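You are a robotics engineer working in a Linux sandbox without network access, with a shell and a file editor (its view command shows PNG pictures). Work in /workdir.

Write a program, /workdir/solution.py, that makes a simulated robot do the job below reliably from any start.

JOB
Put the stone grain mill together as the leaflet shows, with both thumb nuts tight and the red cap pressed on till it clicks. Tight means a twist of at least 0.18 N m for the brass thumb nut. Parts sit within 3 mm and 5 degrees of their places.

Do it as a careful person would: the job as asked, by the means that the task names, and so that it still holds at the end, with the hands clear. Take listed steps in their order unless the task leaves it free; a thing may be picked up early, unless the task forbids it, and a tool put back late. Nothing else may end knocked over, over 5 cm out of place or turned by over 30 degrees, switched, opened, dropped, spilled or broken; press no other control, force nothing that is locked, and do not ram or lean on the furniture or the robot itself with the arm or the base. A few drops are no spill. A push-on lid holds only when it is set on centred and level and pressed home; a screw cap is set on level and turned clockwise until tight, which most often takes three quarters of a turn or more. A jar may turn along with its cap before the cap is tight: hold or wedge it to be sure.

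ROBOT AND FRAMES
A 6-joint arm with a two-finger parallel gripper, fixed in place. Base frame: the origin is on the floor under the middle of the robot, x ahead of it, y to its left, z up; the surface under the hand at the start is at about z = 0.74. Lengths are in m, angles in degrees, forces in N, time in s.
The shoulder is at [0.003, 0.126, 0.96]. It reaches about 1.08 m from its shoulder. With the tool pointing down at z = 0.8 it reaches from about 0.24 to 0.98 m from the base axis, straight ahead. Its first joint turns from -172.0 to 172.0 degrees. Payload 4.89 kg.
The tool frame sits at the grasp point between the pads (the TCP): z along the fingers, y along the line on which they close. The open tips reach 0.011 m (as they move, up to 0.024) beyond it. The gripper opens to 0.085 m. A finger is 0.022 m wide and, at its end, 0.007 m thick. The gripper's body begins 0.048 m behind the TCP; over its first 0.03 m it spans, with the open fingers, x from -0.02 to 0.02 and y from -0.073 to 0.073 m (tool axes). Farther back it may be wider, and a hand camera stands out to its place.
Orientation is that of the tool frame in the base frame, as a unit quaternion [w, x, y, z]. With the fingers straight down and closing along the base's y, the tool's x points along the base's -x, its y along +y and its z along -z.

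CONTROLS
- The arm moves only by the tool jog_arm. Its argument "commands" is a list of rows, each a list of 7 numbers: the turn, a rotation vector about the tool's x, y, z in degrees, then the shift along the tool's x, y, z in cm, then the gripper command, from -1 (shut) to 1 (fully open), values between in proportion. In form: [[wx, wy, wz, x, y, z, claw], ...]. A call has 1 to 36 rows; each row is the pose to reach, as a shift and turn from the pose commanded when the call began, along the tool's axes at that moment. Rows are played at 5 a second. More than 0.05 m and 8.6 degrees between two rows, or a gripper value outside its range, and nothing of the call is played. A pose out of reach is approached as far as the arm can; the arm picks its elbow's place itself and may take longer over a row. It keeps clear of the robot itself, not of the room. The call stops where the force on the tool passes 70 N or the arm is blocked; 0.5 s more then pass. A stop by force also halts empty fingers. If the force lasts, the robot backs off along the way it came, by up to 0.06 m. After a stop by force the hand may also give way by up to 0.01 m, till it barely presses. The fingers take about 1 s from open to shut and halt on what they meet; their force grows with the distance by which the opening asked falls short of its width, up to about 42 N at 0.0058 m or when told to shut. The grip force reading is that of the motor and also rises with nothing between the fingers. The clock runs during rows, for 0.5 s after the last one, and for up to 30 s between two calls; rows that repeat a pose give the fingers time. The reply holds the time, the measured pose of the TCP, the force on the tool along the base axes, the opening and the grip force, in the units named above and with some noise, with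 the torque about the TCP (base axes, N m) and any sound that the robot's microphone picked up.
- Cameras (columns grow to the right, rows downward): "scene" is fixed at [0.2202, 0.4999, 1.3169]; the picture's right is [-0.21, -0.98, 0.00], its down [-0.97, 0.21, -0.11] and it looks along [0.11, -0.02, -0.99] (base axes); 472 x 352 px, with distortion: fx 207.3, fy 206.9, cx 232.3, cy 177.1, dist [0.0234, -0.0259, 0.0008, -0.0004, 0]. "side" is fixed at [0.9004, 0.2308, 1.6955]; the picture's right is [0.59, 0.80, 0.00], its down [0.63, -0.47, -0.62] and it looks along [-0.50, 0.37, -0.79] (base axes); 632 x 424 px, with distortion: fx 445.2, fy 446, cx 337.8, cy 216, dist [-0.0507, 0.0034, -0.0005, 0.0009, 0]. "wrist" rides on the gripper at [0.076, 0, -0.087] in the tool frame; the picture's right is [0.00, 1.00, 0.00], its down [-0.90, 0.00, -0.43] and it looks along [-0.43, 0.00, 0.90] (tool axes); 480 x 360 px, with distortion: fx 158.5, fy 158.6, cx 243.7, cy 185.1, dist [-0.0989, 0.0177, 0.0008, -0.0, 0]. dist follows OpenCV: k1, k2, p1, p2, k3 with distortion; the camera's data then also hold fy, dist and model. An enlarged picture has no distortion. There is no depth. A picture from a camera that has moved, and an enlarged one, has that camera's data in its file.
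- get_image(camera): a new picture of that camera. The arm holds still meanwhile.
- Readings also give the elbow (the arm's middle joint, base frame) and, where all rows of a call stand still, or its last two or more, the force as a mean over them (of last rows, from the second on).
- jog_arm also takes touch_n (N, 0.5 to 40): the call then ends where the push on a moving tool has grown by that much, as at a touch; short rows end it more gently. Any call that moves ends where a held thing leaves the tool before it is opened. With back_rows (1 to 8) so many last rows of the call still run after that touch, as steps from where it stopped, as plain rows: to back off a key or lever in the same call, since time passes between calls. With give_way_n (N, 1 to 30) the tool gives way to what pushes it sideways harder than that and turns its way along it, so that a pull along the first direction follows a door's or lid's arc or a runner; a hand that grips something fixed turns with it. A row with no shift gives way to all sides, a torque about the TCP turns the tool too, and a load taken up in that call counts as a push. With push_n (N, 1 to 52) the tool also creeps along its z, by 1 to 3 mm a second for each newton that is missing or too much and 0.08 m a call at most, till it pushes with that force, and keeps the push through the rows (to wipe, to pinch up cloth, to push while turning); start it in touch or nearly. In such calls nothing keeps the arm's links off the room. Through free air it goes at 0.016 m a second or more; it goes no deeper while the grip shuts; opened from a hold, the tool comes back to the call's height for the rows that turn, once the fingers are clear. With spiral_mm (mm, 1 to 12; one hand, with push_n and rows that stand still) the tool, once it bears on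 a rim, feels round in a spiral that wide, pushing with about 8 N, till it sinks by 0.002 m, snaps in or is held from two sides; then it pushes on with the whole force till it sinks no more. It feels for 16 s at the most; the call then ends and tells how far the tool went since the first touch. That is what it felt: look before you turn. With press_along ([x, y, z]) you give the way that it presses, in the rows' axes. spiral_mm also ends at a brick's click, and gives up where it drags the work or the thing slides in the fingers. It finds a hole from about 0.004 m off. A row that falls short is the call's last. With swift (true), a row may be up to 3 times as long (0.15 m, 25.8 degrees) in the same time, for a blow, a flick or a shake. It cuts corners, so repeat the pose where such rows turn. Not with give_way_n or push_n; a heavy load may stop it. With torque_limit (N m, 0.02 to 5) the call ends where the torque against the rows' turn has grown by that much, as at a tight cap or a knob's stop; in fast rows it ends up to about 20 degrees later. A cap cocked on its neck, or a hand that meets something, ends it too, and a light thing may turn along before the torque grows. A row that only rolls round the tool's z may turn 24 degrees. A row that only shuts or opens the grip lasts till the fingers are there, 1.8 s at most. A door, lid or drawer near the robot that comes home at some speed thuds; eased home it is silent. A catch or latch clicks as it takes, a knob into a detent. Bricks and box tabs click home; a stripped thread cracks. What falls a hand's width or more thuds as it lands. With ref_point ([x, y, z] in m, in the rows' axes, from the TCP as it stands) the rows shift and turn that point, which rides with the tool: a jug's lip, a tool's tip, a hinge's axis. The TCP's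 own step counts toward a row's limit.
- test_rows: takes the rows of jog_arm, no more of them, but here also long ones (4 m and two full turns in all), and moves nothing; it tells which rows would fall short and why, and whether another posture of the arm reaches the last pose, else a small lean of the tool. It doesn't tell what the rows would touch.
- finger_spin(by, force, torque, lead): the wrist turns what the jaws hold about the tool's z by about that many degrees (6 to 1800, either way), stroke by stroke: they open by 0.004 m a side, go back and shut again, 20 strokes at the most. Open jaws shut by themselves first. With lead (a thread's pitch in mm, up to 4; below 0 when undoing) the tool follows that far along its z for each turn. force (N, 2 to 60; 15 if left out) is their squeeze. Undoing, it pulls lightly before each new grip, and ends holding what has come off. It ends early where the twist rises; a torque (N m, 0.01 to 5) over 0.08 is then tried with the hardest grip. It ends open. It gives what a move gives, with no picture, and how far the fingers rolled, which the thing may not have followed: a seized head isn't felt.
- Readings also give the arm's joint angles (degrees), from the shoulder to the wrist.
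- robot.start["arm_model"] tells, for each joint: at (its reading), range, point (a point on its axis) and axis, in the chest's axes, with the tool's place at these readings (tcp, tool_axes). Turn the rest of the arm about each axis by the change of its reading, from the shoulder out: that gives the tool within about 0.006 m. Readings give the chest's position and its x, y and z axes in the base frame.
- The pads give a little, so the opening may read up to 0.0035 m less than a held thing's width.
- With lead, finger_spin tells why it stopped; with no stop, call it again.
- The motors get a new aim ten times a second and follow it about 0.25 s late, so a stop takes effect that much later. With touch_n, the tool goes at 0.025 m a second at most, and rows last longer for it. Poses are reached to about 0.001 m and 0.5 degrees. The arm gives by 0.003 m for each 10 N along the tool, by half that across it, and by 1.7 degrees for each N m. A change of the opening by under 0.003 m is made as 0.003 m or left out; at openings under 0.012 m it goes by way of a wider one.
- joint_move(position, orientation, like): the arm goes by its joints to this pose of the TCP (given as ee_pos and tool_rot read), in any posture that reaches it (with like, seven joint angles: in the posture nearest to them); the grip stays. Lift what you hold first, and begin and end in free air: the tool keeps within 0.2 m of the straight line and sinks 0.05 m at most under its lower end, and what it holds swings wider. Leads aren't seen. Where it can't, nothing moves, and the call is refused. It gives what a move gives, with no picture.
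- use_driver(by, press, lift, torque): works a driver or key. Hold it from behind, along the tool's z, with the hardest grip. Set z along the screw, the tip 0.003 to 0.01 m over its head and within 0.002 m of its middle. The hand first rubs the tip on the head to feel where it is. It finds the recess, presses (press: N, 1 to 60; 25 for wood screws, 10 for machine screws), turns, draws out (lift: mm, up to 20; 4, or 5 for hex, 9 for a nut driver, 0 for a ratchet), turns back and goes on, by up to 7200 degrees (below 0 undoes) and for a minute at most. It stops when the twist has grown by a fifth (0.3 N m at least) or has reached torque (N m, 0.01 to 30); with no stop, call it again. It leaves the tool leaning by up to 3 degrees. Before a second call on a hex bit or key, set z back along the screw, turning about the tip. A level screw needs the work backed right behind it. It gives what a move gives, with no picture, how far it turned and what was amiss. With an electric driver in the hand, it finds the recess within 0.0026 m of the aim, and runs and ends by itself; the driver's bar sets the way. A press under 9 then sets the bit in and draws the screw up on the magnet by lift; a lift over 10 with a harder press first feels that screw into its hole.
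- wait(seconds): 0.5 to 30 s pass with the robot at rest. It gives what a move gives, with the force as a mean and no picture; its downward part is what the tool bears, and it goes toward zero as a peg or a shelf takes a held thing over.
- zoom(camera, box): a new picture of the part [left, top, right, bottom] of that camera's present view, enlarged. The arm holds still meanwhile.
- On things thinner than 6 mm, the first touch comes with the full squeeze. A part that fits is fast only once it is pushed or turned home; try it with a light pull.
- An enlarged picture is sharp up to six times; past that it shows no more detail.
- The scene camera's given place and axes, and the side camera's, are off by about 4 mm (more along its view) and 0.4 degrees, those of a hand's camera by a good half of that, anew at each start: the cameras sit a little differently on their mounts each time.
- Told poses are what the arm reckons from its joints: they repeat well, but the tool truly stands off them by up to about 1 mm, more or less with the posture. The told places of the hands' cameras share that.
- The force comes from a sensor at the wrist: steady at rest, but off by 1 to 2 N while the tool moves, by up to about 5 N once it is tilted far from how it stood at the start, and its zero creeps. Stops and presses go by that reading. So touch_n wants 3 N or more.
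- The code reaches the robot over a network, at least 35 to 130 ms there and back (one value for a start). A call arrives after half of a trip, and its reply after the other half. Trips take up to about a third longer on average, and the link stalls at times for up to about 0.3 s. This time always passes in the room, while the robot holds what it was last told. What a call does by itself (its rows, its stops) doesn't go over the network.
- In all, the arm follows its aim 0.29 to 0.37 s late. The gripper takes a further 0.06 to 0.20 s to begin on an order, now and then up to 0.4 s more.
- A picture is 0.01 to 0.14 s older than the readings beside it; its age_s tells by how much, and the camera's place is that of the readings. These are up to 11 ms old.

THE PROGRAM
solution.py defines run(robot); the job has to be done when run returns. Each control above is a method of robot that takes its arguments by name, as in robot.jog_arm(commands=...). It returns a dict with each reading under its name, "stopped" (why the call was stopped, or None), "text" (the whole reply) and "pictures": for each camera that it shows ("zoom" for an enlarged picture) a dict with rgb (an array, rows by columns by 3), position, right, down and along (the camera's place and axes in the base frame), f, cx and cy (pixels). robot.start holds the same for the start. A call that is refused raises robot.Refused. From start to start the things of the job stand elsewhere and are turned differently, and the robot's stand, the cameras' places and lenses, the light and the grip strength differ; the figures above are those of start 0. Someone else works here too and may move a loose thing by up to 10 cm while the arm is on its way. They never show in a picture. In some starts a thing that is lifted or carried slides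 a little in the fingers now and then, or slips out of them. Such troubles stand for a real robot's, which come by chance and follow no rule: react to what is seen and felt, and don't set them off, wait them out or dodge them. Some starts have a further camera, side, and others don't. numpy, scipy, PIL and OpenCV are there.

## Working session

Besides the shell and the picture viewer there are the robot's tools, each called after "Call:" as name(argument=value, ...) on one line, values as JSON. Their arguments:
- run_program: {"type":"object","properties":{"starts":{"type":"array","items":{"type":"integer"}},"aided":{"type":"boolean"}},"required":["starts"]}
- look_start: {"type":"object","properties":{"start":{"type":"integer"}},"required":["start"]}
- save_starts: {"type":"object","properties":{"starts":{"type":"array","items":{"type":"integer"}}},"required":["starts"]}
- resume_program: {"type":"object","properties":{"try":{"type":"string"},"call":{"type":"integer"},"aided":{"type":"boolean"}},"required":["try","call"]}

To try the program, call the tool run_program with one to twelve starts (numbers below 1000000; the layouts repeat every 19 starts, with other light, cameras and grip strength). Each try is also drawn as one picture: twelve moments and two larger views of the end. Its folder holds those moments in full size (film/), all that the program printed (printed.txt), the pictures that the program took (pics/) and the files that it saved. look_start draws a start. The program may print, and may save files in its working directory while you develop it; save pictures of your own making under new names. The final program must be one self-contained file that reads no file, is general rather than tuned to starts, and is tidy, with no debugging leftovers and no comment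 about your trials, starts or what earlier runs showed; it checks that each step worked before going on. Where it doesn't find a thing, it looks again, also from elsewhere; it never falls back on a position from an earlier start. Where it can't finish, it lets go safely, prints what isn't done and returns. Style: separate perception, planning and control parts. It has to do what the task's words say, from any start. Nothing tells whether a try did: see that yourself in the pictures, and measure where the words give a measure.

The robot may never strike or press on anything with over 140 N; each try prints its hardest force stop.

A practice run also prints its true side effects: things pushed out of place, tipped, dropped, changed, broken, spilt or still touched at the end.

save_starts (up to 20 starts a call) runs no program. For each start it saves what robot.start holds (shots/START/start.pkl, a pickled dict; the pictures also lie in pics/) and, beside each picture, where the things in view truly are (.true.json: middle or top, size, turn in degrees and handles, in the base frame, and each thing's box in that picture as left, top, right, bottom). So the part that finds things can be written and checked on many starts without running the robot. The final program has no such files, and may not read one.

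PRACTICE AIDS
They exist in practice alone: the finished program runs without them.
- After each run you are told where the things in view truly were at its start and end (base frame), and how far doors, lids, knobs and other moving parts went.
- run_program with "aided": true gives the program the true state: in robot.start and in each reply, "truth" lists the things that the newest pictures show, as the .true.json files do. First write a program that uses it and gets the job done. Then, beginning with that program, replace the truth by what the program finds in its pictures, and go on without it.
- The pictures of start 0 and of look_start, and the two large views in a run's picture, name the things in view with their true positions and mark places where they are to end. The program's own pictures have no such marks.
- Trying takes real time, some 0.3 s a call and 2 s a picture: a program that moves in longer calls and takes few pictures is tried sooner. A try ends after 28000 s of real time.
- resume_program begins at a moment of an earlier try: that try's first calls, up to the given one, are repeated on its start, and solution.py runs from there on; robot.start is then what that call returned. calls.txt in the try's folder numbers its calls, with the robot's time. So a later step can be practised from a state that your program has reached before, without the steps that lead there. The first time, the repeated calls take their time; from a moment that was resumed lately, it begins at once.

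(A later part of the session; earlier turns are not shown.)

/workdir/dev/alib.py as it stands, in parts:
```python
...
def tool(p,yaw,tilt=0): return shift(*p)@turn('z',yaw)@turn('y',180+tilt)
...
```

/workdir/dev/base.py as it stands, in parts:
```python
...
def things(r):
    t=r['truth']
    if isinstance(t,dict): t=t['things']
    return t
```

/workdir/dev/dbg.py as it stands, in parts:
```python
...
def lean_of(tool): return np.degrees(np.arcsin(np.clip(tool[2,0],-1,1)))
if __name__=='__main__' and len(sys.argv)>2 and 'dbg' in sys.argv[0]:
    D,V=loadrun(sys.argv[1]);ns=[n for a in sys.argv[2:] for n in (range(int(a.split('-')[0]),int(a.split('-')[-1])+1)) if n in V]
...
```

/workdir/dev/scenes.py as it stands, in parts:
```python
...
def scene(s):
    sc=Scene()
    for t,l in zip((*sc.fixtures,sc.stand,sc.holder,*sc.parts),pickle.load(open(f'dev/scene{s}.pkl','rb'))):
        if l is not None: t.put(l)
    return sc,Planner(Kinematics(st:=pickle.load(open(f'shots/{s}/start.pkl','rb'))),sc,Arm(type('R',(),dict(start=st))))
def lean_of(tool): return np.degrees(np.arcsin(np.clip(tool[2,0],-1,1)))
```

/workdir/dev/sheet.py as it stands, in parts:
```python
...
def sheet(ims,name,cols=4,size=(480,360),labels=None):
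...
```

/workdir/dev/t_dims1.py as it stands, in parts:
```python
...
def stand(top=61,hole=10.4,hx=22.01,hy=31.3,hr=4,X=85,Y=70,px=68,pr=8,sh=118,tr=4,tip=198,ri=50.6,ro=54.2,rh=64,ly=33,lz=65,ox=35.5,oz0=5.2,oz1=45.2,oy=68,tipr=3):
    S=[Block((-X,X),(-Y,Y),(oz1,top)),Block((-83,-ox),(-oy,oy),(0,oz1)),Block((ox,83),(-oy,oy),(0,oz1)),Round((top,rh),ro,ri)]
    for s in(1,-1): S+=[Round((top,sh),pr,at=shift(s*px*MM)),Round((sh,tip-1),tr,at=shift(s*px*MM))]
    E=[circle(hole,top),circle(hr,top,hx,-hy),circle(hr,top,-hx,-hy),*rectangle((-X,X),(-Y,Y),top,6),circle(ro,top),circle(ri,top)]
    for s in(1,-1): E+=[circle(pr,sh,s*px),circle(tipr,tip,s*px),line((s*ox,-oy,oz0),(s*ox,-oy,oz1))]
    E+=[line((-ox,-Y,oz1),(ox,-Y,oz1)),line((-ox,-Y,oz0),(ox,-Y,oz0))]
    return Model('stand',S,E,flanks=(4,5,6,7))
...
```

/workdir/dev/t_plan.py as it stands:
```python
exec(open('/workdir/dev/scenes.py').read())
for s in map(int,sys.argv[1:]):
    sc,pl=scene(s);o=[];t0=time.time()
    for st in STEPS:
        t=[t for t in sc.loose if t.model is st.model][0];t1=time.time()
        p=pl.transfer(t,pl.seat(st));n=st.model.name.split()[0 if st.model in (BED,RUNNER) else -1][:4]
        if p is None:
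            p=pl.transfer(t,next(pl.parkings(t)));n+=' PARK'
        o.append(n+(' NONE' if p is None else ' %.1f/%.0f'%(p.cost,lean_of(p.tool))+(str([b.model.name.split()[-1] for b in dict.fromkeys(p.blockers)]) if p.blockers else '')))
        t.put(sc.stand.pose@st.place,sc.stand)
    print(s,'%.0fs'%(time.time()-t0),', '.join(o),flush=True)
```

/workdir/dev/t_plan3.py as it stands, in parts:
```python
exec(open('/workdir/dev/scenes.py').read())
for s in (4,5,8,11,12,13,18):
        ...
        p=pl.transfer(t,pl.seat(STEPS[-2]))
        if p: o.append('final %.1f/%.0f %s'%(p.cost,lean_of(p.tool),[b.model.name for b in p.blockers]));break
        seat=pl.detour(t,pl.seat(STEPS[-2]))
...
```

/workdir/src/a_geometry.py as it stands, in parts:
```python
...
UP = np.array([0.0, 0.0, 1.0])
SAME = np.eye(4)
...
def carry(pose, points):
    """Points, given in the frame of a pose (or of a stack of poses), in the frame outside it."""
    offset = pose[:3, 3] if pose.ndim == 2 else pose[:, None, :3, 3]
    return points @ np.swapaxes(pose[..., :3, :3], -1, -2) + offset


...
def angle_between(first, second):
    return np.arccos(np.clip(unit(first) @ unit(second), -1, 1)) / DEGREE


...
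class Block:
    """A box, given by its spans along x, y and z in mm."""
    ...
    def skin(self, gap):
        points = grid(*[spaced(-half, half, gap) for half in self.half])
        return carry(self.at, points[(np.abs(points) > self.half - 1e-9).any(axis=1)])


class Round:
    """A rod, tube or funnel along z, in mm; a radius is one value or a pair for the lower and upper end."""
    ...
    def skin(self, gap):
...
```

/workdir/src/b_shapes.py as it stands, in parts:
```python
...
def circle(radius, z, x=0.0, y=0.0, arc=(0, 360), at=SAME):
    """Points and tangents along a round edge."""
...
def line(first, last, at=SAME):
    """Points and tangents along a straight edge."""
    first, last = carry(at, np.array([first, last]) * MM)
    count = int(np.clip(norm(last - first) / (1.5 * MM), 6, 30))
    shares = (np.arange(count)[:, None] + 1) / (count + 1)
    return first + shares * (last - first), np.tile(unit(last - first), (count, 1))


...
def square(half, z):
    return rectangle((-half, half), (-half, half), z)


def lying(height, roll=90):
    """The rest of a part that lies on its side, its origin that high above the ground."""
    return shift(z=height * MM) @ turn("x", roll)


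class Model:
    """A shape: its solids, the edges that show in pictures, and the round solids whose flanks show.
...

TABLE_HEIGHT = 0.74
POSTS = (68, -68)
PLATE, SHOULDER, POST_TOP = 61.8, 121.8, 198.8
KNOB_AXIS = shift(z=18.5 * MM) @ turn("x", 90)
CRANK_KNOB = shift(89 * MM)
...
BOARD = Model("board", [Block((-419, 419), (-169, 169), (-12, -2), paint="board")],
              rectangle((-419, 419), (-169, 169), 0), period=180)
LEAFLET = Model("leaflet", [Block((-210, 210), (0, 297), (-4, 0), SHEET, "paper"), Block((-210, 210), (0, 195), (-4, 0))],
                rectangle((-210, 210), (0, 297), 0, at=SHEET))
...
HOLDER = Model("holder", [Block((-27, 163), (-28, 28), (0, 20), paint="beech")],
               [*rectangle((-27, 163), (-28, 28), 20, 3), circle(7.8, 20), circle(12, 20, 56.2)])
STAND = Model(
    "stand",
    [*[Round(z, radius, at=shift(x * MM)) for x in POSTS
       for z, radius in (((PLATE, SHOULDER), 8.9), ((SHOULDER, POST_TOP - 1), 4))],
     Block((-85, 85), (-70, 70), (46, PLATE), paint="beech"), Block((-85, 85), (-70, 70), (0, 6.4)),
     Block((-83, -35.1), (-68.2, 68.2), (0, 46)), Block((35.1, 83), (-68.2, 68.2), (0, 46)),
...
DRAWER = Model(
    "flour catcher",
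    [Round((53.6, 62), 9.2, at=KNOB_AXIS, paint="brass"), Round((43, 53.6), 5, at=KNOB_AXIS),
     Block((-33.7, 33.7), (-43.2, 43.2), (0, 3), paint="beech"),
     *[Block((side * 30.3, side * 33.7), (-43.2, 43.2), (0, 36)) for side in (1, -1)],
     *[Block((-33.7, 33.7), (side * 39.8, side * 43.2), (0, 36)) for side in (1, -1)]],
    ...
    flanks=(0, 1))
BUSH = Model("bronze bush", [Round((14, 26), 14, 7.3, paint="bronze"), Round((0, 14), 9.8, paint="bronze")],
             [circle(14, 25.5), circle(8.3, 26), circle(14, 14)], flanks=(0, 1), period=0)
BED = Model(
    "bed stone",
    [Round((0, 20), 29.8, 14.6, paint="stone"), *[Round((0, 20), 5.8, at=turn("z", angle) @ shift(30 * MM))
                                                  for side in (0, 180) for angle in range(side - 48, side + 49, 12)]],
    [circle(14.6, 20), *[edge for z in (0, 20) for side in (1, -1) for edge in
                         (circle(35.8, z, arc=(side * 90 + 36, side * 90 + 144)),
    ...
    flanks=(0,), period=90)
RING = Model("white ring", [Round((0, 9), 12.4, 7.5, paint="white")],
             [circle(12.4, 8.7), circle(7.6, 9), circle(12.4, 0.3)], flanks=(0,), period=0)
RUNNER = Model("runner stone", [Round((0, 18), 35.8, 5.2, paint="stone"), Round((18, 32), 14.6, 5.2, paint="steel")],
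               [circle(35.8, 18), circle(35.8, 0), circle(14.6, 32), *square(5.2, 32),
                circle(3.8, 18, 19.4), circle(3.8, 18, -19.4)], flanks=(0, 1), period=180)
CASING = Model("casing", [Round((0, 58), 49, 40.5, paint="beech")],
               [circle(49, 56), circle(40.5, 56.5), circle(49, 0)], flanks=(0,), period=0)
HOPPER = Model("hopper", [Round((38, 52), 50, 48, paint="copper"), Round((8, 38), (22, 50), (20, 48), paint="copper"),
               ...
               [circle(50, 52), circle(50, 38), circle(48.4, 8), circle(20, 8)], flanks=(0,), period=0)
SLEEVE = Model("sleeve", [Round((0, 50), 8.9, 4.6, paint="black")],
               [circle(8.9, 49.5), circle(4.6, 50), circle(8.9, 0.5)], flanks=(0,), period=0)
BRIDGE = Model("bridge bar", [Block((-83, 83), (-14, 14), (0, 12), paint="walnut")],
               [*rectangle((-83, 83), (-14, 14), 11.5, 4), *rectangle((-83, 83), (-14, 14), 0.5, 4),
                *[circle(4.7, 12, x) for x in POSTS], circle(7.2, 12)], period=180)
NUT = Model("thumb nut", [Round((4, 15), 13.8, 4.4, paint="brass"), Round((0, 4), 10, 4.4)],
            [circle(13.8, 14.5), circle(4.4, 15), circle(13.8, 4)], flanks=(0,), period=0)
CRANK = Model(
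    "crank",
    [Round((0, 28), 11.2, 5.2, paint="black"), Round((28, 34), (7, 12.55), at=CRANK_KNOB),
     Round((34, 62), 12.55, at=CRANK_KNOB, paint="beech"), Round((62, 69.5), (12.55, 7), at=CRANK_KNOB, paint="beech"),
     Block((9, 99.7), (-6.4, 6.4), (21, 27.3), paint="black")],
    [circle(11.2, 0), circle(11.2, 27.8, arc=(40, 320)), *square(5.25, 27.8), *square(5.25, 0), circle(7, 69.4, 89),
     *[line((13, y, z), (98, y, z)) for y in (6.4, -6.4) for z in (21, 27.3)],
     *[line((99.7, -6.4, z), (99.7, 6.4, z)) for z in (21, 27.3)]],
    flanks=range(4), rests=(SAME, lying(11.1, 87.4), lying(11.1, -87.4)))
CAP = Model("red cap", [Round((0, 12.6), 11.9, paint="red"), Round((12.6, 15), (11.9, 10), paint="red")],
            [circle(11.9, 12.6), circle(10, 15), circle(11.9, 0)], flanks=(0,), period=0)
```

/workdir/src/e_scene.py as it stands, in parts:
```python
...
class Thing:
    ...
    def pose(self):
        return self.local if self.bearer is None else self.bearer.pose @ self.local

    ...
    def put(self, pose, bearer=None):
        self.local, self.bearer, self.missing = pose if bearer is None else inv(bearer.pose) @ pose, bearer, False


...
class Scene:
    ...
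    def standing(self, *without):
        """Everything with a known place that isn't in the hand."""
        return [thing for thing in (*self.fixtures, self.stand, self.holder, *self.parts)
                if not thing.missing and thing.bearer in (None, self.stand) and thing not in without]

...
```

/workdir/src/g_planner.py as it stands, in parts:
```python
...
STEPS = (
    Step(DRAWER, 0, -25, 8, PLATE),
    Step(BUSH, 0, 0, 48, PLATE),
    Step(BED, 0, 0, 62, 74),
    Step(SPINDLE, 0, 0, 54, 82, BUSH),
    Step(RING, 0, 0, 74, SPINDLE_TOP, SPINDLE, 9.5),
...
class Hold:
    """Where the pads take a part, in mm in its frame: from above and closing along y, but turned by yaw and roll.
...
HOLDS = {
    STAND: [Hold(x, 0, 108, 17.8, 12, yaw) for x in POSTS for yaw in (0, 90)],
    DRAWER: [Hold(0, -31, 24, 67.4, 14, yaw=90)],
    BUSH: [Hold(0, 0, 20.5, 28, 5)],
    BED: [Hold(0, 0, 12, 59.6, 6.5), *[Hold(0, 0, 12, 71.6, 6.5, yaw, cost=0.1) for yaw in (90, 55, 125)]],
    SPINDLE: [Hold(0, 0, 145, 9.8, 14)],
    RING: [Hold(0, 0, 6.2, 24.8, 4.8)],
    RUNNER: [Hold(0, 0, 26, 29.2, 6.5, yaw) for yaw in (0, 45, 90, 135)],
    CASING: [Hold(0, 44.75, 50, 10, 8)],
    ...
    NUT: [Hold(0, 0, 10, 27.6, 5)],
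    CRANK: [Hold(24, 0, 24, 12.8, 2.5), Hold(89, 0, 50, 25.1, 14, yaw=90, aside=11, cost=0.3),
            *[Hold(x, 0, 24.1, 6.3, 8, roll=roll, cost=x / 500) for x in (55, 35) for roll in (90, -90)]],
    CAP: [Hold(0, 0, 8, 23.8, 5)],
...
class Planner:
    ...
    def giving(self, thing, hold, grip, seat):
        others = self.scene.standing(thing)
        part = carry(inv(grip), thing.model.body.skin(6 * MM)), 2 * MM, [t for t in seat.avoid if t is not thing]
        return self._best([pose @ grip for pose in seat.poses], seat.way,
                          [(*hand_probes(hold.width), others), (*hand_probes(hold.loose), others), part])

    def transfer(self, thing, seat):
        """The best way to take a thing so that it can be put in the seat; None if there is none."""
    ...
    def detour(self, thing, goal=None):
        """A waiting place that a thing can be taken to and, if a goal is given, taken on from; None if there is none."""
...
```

View /workdir/m1.png

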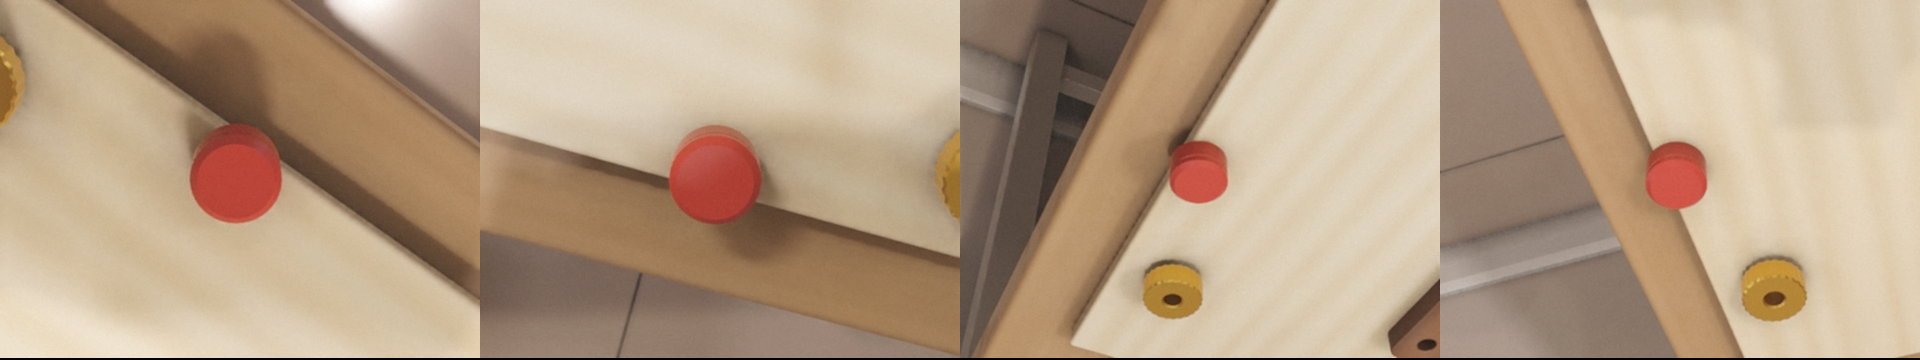

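```bash
cd /workdir; grep -h "  held " runs/022*/printed.txt | sort | cut -c1-80; cat > /tmp/e1.py <<'E'
import sys;sys.path.insert(0,'dev');from ed import sub
f='src/b_shapes.py'
sub(f,'''def lying(height, roll=90):''','''def bevelled(z, outer, inner, bevel, paint):
    """The solids and the edges of a tube with bevelled ends."""
    foot, top = z
    solids = [Round((foot, top - bevel), outer, inner, paint=paint),
              Round((top - bevel, top), (outer, outer - bevel), (inner, inner + bevel), paint=paint)]
    return solids, [circle(outer - bevel, top), circle(outer, top - bevel), circle(inner + bevel, top),
                    circle(outer, foot + bevel)]


def lying(height, roll=90):''')
sub(f,'PLATE, SHOULDER, POST_TOP = 61.8, 121.8, 198.8','PLATE, SHOULDER, POST_TOP = 61, 121, 198')
s=open(f).read()
a=s.index('BUSH = Model');b=s.index('BED = Model')
s=s[:a]+'''BUSH = turned_part("bronze bush", (14, 26), 14, 7.2, 1, "bronze", neck=9.9)
'''+s[b:]
a=s.index('RING = Model');b=s.index('RUNNER = Model')
s=s[:a]+'''RING = turned_part("white ring", (0, 9), 12.5, 7.3, 0.8, "white")
'''+s[b:]
a=s.index('SLEEVE = Model');b=s.index('BRIDGE = Model')
s=s[:a]+'''SLEEVE = turned_part("sleeve", (0, 50), 8.9, 4.3, 0.8, "black")
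'''+s[b:]
a=s.index('NUT = Model');b=s.index('CRANK = Model')
s=s[:a]+'''NUT = turned_part("thumb nut", (4, 15), 13.8, 4.2, 0.85, "brass", neck=10)
'''+s[b:]
a=s.index('def bevelled');b=s.index('def lying')
s=s[:a]+s[b:]
s=s.replace('''

TABLE_HEIGHT = 0.74''','''

def turned_part(name, z, outer, inner, bevel, paint, neck=0, rests=(SAME,)):
    """A tube with bevelled ends, which may stand on a narrower neck."""
    foot, top = z
    solids = [Round((foot, top - bevel), outer, inner, paint=paint),
              Round((top - bevel, top), (outer, outer - bevel), (inner, inner + bevel), paint=paint)]
    edges = [circle(outer - bevel, top), circle(outer, top - bevel), circle(inner + bevel, top),
             circle(outer, foot + bevel)]
    if neck:
        solids.append(Round((0, foot), neck, inner, paint=paint))
        edges.append(circle(neck, bevel))
    return Model(name, solids, edges, range(0, len(solids), 2), 0, rests)


TABLE_HEIGHT = 0.74''')
a=s.index('CRANK = Model');b=s.index('CAP = Model')
s=s[:a]+'''CRANK = Model(
    "crank",
    [Round((0, 28), 11.4, 5.2, paint="black"), Round((27, 34), (7, 12.6), at=CRANK_KNOB),
     Round((34, 62), 12.6, at=CRANK_KNOB, paint="beech"), Round((62, 69.5), (12.6, 7), at=CRANK_KNOB, paint="beech"),
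     Block((9, 99.4), (-7.85, 7.85), (21.2, 26.9), paint="black")],
    [circle(11.4, 0), circle(11.4, 27.8, arc=(40, 320)), *square(5.2, 27.8), *square(5.2, 0),
     circle(7, 69.4, 89), circle(12.6, 62, 89),
     *[line((13, y, z), (97, y, z)) for y in (7.85, -7.85) for z in (21.2, 26.9)],
     *[line((99.4, -6, z), (99.4, 6, z)) for z in (21.2, 26.9)]],
    flanks=range(4), rests=(SAME, lying(11.1, 87.4), lying(11.1, -87.4)))
'''+s[b:]
s=s.replace('Round((18, 32), 14.6, 5.2, paint="steel")','Round((18, 32.3), 14.4, 5.2, paint="steel")').replace('circle(14.6, 32), *square(5.2, 32)','circle(14.4, 32.3), *square(5.15, 32.3)')
s=s.replace('*[circle(4.7, 12, x) for x in POSTS], circle(7.2, 12)]','*[circle(4.75, 11.6, x) for x in POSTS], circle(8.5, 11.6)]')
s=s.replace('[circle(49, 56), circle(40.5, 56.5), circle(49, 0)]','[circle(48.9, 56.4), circle(40.3, 56.6), circle(48.9, 1.5)]')
open(f,'w').write(s)
f='src/g_planner.py'
sub(f,'Hold(24, 0, 24, 12.8, 2.5)','Hold(24, 0, 24, 15.8, 5)')
sub(f,'Hold(x, 0, 24.1, 6.3, 8, roll=roll','Hold(x, 0, 24, 6, 8, roll=roll')
sub(f,'Hold(89, 0, 50, 25.1,','Hold(89, 0, 50, 25.2,')
sub(f,'Hold(0, 0, 26, 29.2, 6.5','Hold(0, 0, 26, 28.8, 6.5')
E
python3 /tmp/e1.py; cat dev/scenes.py; cat dev/t_scene.py; cat dev/surveys.py; python3 dev/t_plan.py 0 2 4 5 9 10
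```

```text
  held bed stone w 71.9 lean -0 F [ 0.05 -0.41 -1.84]
  held bed stone w 72.0 lean -0 F [-0.27  0.29 -2.23]
  held bed stone w 72.2 lean -0 F [ 0.24 -0.54 -1.74]
  held bridge bar w 27.9 lean -0 F [-0.2  -1.04 -1.87]
  held bridge bar w 27.9 lean -0 F [-0.76 -0.06 -0.38]
  held bridge bar w 28.1 lean -1 F [ 0.05 -0.89 -0.92]
  held bronze bush w 27.2 lean -1 F [-0.68  0.06 -0.75]
  held bronze bush w 27.4 lean 0 F [ 0.51 -0.98 -0.96]
  held bronze bush w 27.5 lean -0 F [ 0.45 -0.37 -1.09]
  held bronze bush w 27.5 lean 0 F [-0.03  0.29 -0.85]
  held casing w 10.0 lean 40 F [ 1.01 -0.72  1.67]
  held casing w 10.1 lean 40 F [-0.78 -0.26 -0.28]
  held casing w 9.9 lean 40 F [-0.28 -0.33 -0.73]
  held flour catcher w 68.0 lean -8 F [ 0.76 -0.29 -1.06]
  held flour catcher w 68.0 lean -8 F [-0.19 -0.15 -1.06]
  held flour catcher w 68.1 lean -8 F [ 0.48 -0.14 -1.04]
  held hopper w 4.1 lean 39 F [ 1.59 -0.74  0.38]
  held hopper w 4.4 lean 31 F [ 0.41 -1.67 -4.97]
  held hopper w 4.8 lean 41 F [ 0.88 -1.13 -2.46]
  held runner stone w 29.9 lean 32 F [-0.88  0.03 -1.86]
  held runner stone w 30.0 lean 32 F [ 0.59  0.37 -3.36]
  held runner stone w 30.0 lean 32 F [-1.05 -1.11 -4.05]
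  held sleeve w 16.6 lean -1 F [ 0.32 -0.43 -0.87]
  held sleeve w 17.0 lean 8 F [-0.01 -1.22 -0.04]
  held sleeve w 17.6 lean -0 F [ 0.24 -0.49 -0.21]
  held sleeve w 17.6 lean 8 F [ 0.43 -0.47 -0.65]
  held sleeve w 18.1 lean -0 F [-0.23 -0.62 -1.08]
  held sleeve w 18.1 lean 8 F [-0.18 -0.84 -1.61]
  held spindle w 10.0 lean -0 F [ 0.38 -0.85 -1.85]
  held spindle w 10.1 lean -1 F [-0.48  0.02 -1.59]
  held spindle w 9.7 lean 0 F [ 0.23 -0.24 -1.41]
  held thumb nut w 27.4 lean -0 F [-0.13 -0.81 -0.79]
  held thumb nut w 27.5 lean -0 F [-0.4  -0.23 -0.33]
  held thumb nut w 27.5 lean -1 F [-0.83 -0.28 -1.09]
  held thumb nut w 27.9 lean -0 F [ 0.1  -0.87 -1.7 ]
  held thumb nut w 27.9 lean -1 F [-0.35 -0.92 -1.63]
  held thumb nut w 28.1 lean -0 F [ 0.33 -0.72 -0.46]
  held white ring w 24.4 lean 49 F [-2.07 -1.15 -1.96]
  held white ring w 24.9 lean 48 F [ 1.    0.92 -0.95]
  held white ring w 24.9 lean 48 F [-1.69  1.8   1.39]
exec(open('/workdir/dev/surveys.py').read())
def scene(s):
    sc=Scene()
    for t,l in zip((*sc.fixtures,sc.stand,sc.holder,*sc.parts),pickle.load(open(f'dev/scene{s}.pkl','rb'))):
        if l is not None: t.put(l)
    return sc,Planner(Kinematics(st:=pickle.load(open(f'shots/{s}/start.pkl','rb'))),sc,Arm(type('R',(),dict(start=st))))
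def lean_of(tool): return np.degrees(np.arcsin(np.clip(tool[2,0],-1,1)))
exec(open('/workdir/dev/surveys.py').read())
def err(M,P,Q):
    if M.period==0 and abs(Q[2,2])>.9: return norm(P[:2,3]-Q[:2,3])*1e3
    X=M.body.skin(.02);return min(norm(carry(P2,X)-carry(Q,X),axis=1).max() for P2 in M.turned(P))*1e3
LOG=[]
_ex=examine
def examine(*a,**k):
    f=_ex(*a,**k);LOG.append(f);return f
for s in map(int,sys.argv[1:]):
    S,cam,V=load(s);t0=time.time();T=[true_pose(t) for t in TR[s]];LOG.clear()
    sc=Scene();sc.camera=cam;W=V['survey']+V['back']
    sc.find_board(V['wide'],np.array([.06,0,.96]),.75);bb=best_of(LOG);sc.refit_board(W,5)
    c=sc.board.pose[:3,3];span=np.array([.48,.25])
    sc.search(W,c,span,[sc.stand]);sc.calibrate(V['cal']);fl=[round(f.edges,2) for f in LOG[-2:]];sc.refit_board(W,0)
    sc.find_leaflet(V['back']+V['wide'])
    sc.search(W,c,span,[sc.holder]);sc.search(W,c,span,sc.missing)
    o=[]
    for t in [sc.leaflet]+sc.loose:
        if t.missing: o.append(t.model.name+' MISSING '+str([(round(f.edges,2),round(f.paint,2)) for f in LOG if f.model is t.model]));continue
        f=[f for f in LOG if f.pose is t.local][0];e=min([err(M,t.pose,Q) for M,Q in T if M is t.model] or [0])
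        o.append('%s %.2f/%.2f%s'%(t.model.name.split()[-1][:4],f.edges,f.paint,' E%.0f'%e if e>3.5 else ''))
    print(s,'%.0fs'%(time.time()-t0),'board %.2f/%.2f'%bb[2:4],fl,'holder',np.round((inv(sc.board.pose)@sc.holder.pose)[:2,3]*1e3) if not sc.holder.missing else None,', '.join(o),flush=True)
    pickle.dump([(t.local) for t in (*sc.fixtures,sc.stand,sc.holder,*sc.parts)],open(f'dev/scene{s}.pkl','wb'))
exec(open('/workdir/dev/lib.py').read())
from truths import truths
TR=truths()
NAMES={'beech mill stand':STAND,'bronze bush':BUSH,'flat-sided bed stone':BED,'steel spindle':SPINDLE,'white spacer ring':RING,'round runner stone':RUNNER,'beech casing':CASING,'copper hopper':HOPPER,'dark bridge bar':BRIDGE,'black crank':CRANK,'flour catcher':DRAWER,'black sleeve':SLEEVE,'brass thumb nut':NUT,'red spindle cap':CAP}
FILES={int(f.split('start')[1].split('/')[0])%19:f for f in sorted(glob.glob('/workdir/runs/01[012]_start*/survey.pkl'))}
def load(s):
    S=pickle.load(open(FILES[s],'rb'));cam=Camera();V={}
    for t,p,T,w in S['P']: V.setdefault(t,[]).append(View(p,cam,[(hand_body(w),T)]))
    return S,cam,V
def true_pose(t):
    M=NAMES[t['name']];R=turn('z',t['yaw'])
    if t['tilt']>45: R=R@turn('x',t['tilt'])
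    elif M is CRANK: R=R@turn('y',t['tilt'])
    return M,shift(*t['centre'])@R@shift(*-M.body.middle)
0 10s catc 2.9/-8['sleeve'], bush 0.4/0, bed 0.4/-0, spin 0.0/-0, ring 1.4/48, runn 0.6/32, casi 1.0/40, hopp 0.6/32, slee 0.3/-0, slee 0.9/25, bar 0.3/-0, nut 0.2/-0, nut 0.2/0, cran 0.6/1, cap 0.4/0
2 9s catc 0.4/-8, bush 0.6/-0, bed 0.6/-0, spin 0.0/-1, ring 1.5/48, runn 0.6/32, casi 1.0/40, hopp 0.6/40, slee 0.3/-0, slee 0.3/-0, bar 0.4/-0, nut 0.2/-0, nut 0.3/-0, cran 0.8/35, cap 0.5/-0
4 9s catc 0.4/-8, bush 0.4/0, bed 0.4/-0, spin 0.0/-1, ring 1.3/48, runn 0.5/32, casi 1.0/40, hopp 0.6/32, slee 0.3/8, slee 0.3/8, bar 0.4/0, nut 0.4/8, nut 0.2/-0, cran PARK NONE, cap 0.4/-0
5 8s catc 0.7/8, bush 0.4/-0, bed 0.4/-0, spin 0.0/-0, ring 1.4/48, runn 0.6/32, casi 1.0/39, hopp 0.6/40, slee 0.2/-0, slee 0.3/-0, bar 0.3/0, nut 0.2/-0, nut 0.2/-0, cran PARK 1.1/-52, cap 0.4/-0
9 7s catc PARK 0.1/0, bush 0.5/0, bed 0.4/-0, spin 0.0/-0, ring 1.4/48, runn 0.6/32, casi 1.0/40, hopp 0.6/40, slee 0.3/8, slee 0.4/8, bar 0.3/-0, nut 0.2/0, nut 0.2/-0, cran 0.7/1, cap 0.4/-0
10 5s catc 0.5/-8, bush 0.4/0, bed 0.5/-0, spin 0.1/-0, ring 1.3/48, runn 0.6/32, casi 1.0/48, hopp 0.7/48, slee 0.5/16, slee 0.5/8, bar 0.6/-8, nut 0.5/16, nut 0.2/-0, cran 0.8/-7, cap 0.6/8
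```

```bash
cd /workdir; cat > dev/t_fetch.py <<'E'
exec(open('/workdir/dev/scenes.py').read())
def sim(s,only=None):
    sc,pl=scene(s);o=[];t0=time.time()
    for st in STEPS:
        n=st.model.name.split()[0 if st.model in (BED,RUNNER) else -1][:4]
        for _ in range(8):
            seat=pl.seat(st);things=[t for t in sc.loose if t.model is st.model]
            if only and st.model not in only: thing=things[0];break
            tr,thing=min([(pl.transfer(t,seat),t) for t in things],key=lambda o:o[0].cost if o[0] else np.inf)
            if tr and not tr.blockers: o.append(n+' %.1f/%.0f'%(tr.cost,lean_of(tr.tool)));break
            thing=tr.blockers[0] if tr else thing;t1=time.time()
            w=pl.detour(thing,None if tr else seat)
            if w is None: o.append(n+' STUCK(%.0fs)'%(time.time()-t1));thing=things[0];break
            t2=pl.transfer(thing,w);grip=inv(thing.pose)@t2.tool
            g=min([(pl.giving(thing,t2.hold,inv(p)@t2.tool,w).cost,i) for i,p in enumerate([thing.pose])])
            P=pl.giving(thing,t2.hold,grip,w).tool@inv(grip)
            o.append('[park %s hold%d lean %.0f cost %.1f moved %.0f tilt %.0f %.0fs]'%(thing.model.name,HOLDS[thing.model].index(t2.hold),lean_of(t2.tool),t2.cost,norm(P[:2,3]-thing.pose[:2,3])*1e3,angle_between(P[:3,2],UP),time.time()-t1));thing.put(P)
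        thing.put(sc.stand.pose@st.place,sc.stand)
    print(s,'%.0fs'%(time.time()-t0),', '.join(o),flush=True)
if __name__=='__main__':
    for s in map(int,sys.argv[1:]): sim(s,(DRAWER,NUT,CRANK))
E
(python3 dev/t_fetch.py 0 1 2 3 4 5 6 7 8 > /tmp/a.txt &  python3 dev/t_fetch.py 9 10 11 12 13 14 15 16 17 18 > /tmp/b.txt; wait); cat /tmp/a.txt /tmp/b.txt
cat > dev/t_map.py <<'E'
exec(open('/workdir/dev/scenes.py').read())
def draw(sc,root):
    im=np.full((560,640,3),255,'u1')
    def px(p): return np.c_[(p[:,0]+.25)*580,560-(p[:,1]+.0)*580].astype(int)
    for t in sc.standing(sc.table):
        P=carry(t.pose,t.model.body.skin(.004 if t.model not in(BOARD,LEAFLET) else .02))
        c={BOARD:(200,200,150),LEAFLET:(200,200,255),STAND:(200,120,0),CRANK:(255,0,0),DRAWER:(0,160,0),HOLDER:(0,0,200)}.get(t.model,(80,80,80))
        for q in px(P): cv2.circle(im,tuple(q),1,c,-1)
    S=sc.stand.pose
    for v,c in (([.12,0,0],(255,0,0)),([0,-.2,0],(0,160,0))): cv2.line(im,*[tuple(q) for q in px(carry(S,np.array([[0,0,0.],v])))],c,2)
    cv2.circle(im,tuple(px(root[None])[0]),6,(0,0,0),-1);cv2.circle(im,tuple(px(root[None])[0]),int(.89*580),(0,0,0),1)
    return im
if __name__=='__main__':
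    ns=list(map(int,sys.argv[1:]));ims=[]
    for s in ns: sc,pl=scene(s);ims.append(draw(sc,pl.kinematics.root))
    sheet(ims,'m1.png',cols=3,size=(640,560),labels=ns)
E
python3 dev/t_map.py 4 8 9 10 11 13
```

```text
0 1s [park sleeve hold0 lean -0 cost 0.1 moved 195 tilt 0 0s], catc 0.5/-8, nut 0.2/0, nut 0.2/-0, cran 0.6/1
1 1s [park bronze bush hold0 lean 0 cost 0.0 moved 338 tilt 0 0s], catc 0.6/-8, nut 0.2/-0, nut 0.3/0, cran 0.6/1
2 1s catc 0.4/-8, nut 0.2/-0, nut 0.3/-0, cran 0.8/35
3 1s catc 0.5/-8, nut 0.2/0, nut 0.3/-0, cran 0.6/1
4 5s catc 0.4/-8, nut 0.2/-0, nut 0.4/8, [park crank hold3 lean 9 cost 0.6 moved 174 tilt 87 3s], cran 1.3/-52
5 2s catc 0.7/8, nut 0.2/-0, nut 0.2/-0, [park crank hold1 lean -52 cost 1.1 moved 217 tilt 0 1s], cran 0.6/0
6 2s [park casing hold0 lean -0 cost 0.0 moved 463 tilt 0 0s], catc 0.5/-8, nut 0.2/-0, nut 0.6/16, cran 0.8/35
7 1s catc 1.0/0, nut 0.2/-0, nut 0.2/0, cran 0.6/1
8 5s [park casing hold0 lean -0 cost 0.0 moved 418 tilt 0 0s], catc 0.4/-8, nut 0.3/-0, nut 0.3/-0, [park crank hold5 lean 1 cost 0.5 moved 60 tilt 87 3s], cran 1.4/-32
9 26s catc STUCK(25s), nut 0.2/0, nut 0.2/-0, cran 0.7/1
10 1s catc 0.5/-8, nut 0.5/16, nut 0.2/-0, cran 0.8/-7
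11 6s catc 0.5/-0, nut 0.2/-0, nut 0.3/-0, [park crank hold5 lean 1 cost 0.5 moved 344 tilt 87 5s], cran 1.2/-42
12 4s catc 1.1/-16, nut 0.2/0, nut 0.3/-0, [park crank hold1 lean -42 cost 1.2 moved 192 tilt 0 2s], cran 0.7/-0
13 5s catc 0.7/-8, nut 0.2/0, nut 0.3/-0, [park crank hold3 lean 1 cost 0.9 moved 214 tilt 87 3s], cran 1.7/-32
14 1s catc 0.5/-8, nut 0.2/-0, nut 0.3/0, cran 0.8/-6
15 1s [park sleeve hold0 lean -0 cost 0.1 moved 142 tilt 0 0s], catc 0.6/-0, nut 0.2/-0, nut 0.2/-0, cran 0.8/35
16 1s catc 0.4/-8, nut 0.2/0, nut 0.3/-0, cran 0.5/1
17 1s [park sleeve hold0 lean -0 cost 0.0 moved 40 tilt 0 0s], catc 0.6/-8, nut 0.2/-0, nut 0.2/-0, cran 0.7/-1
18 7s catc 0.8/0, nut 0.4/8, nut 0.6/16, [park crank hold5 lean -0 cost 0.6 moved 154 tilt 87 4s], [park crank hold1 lean -42 cost 1.2 moved 167 tilt 0 2s], cran 0.7/0
```

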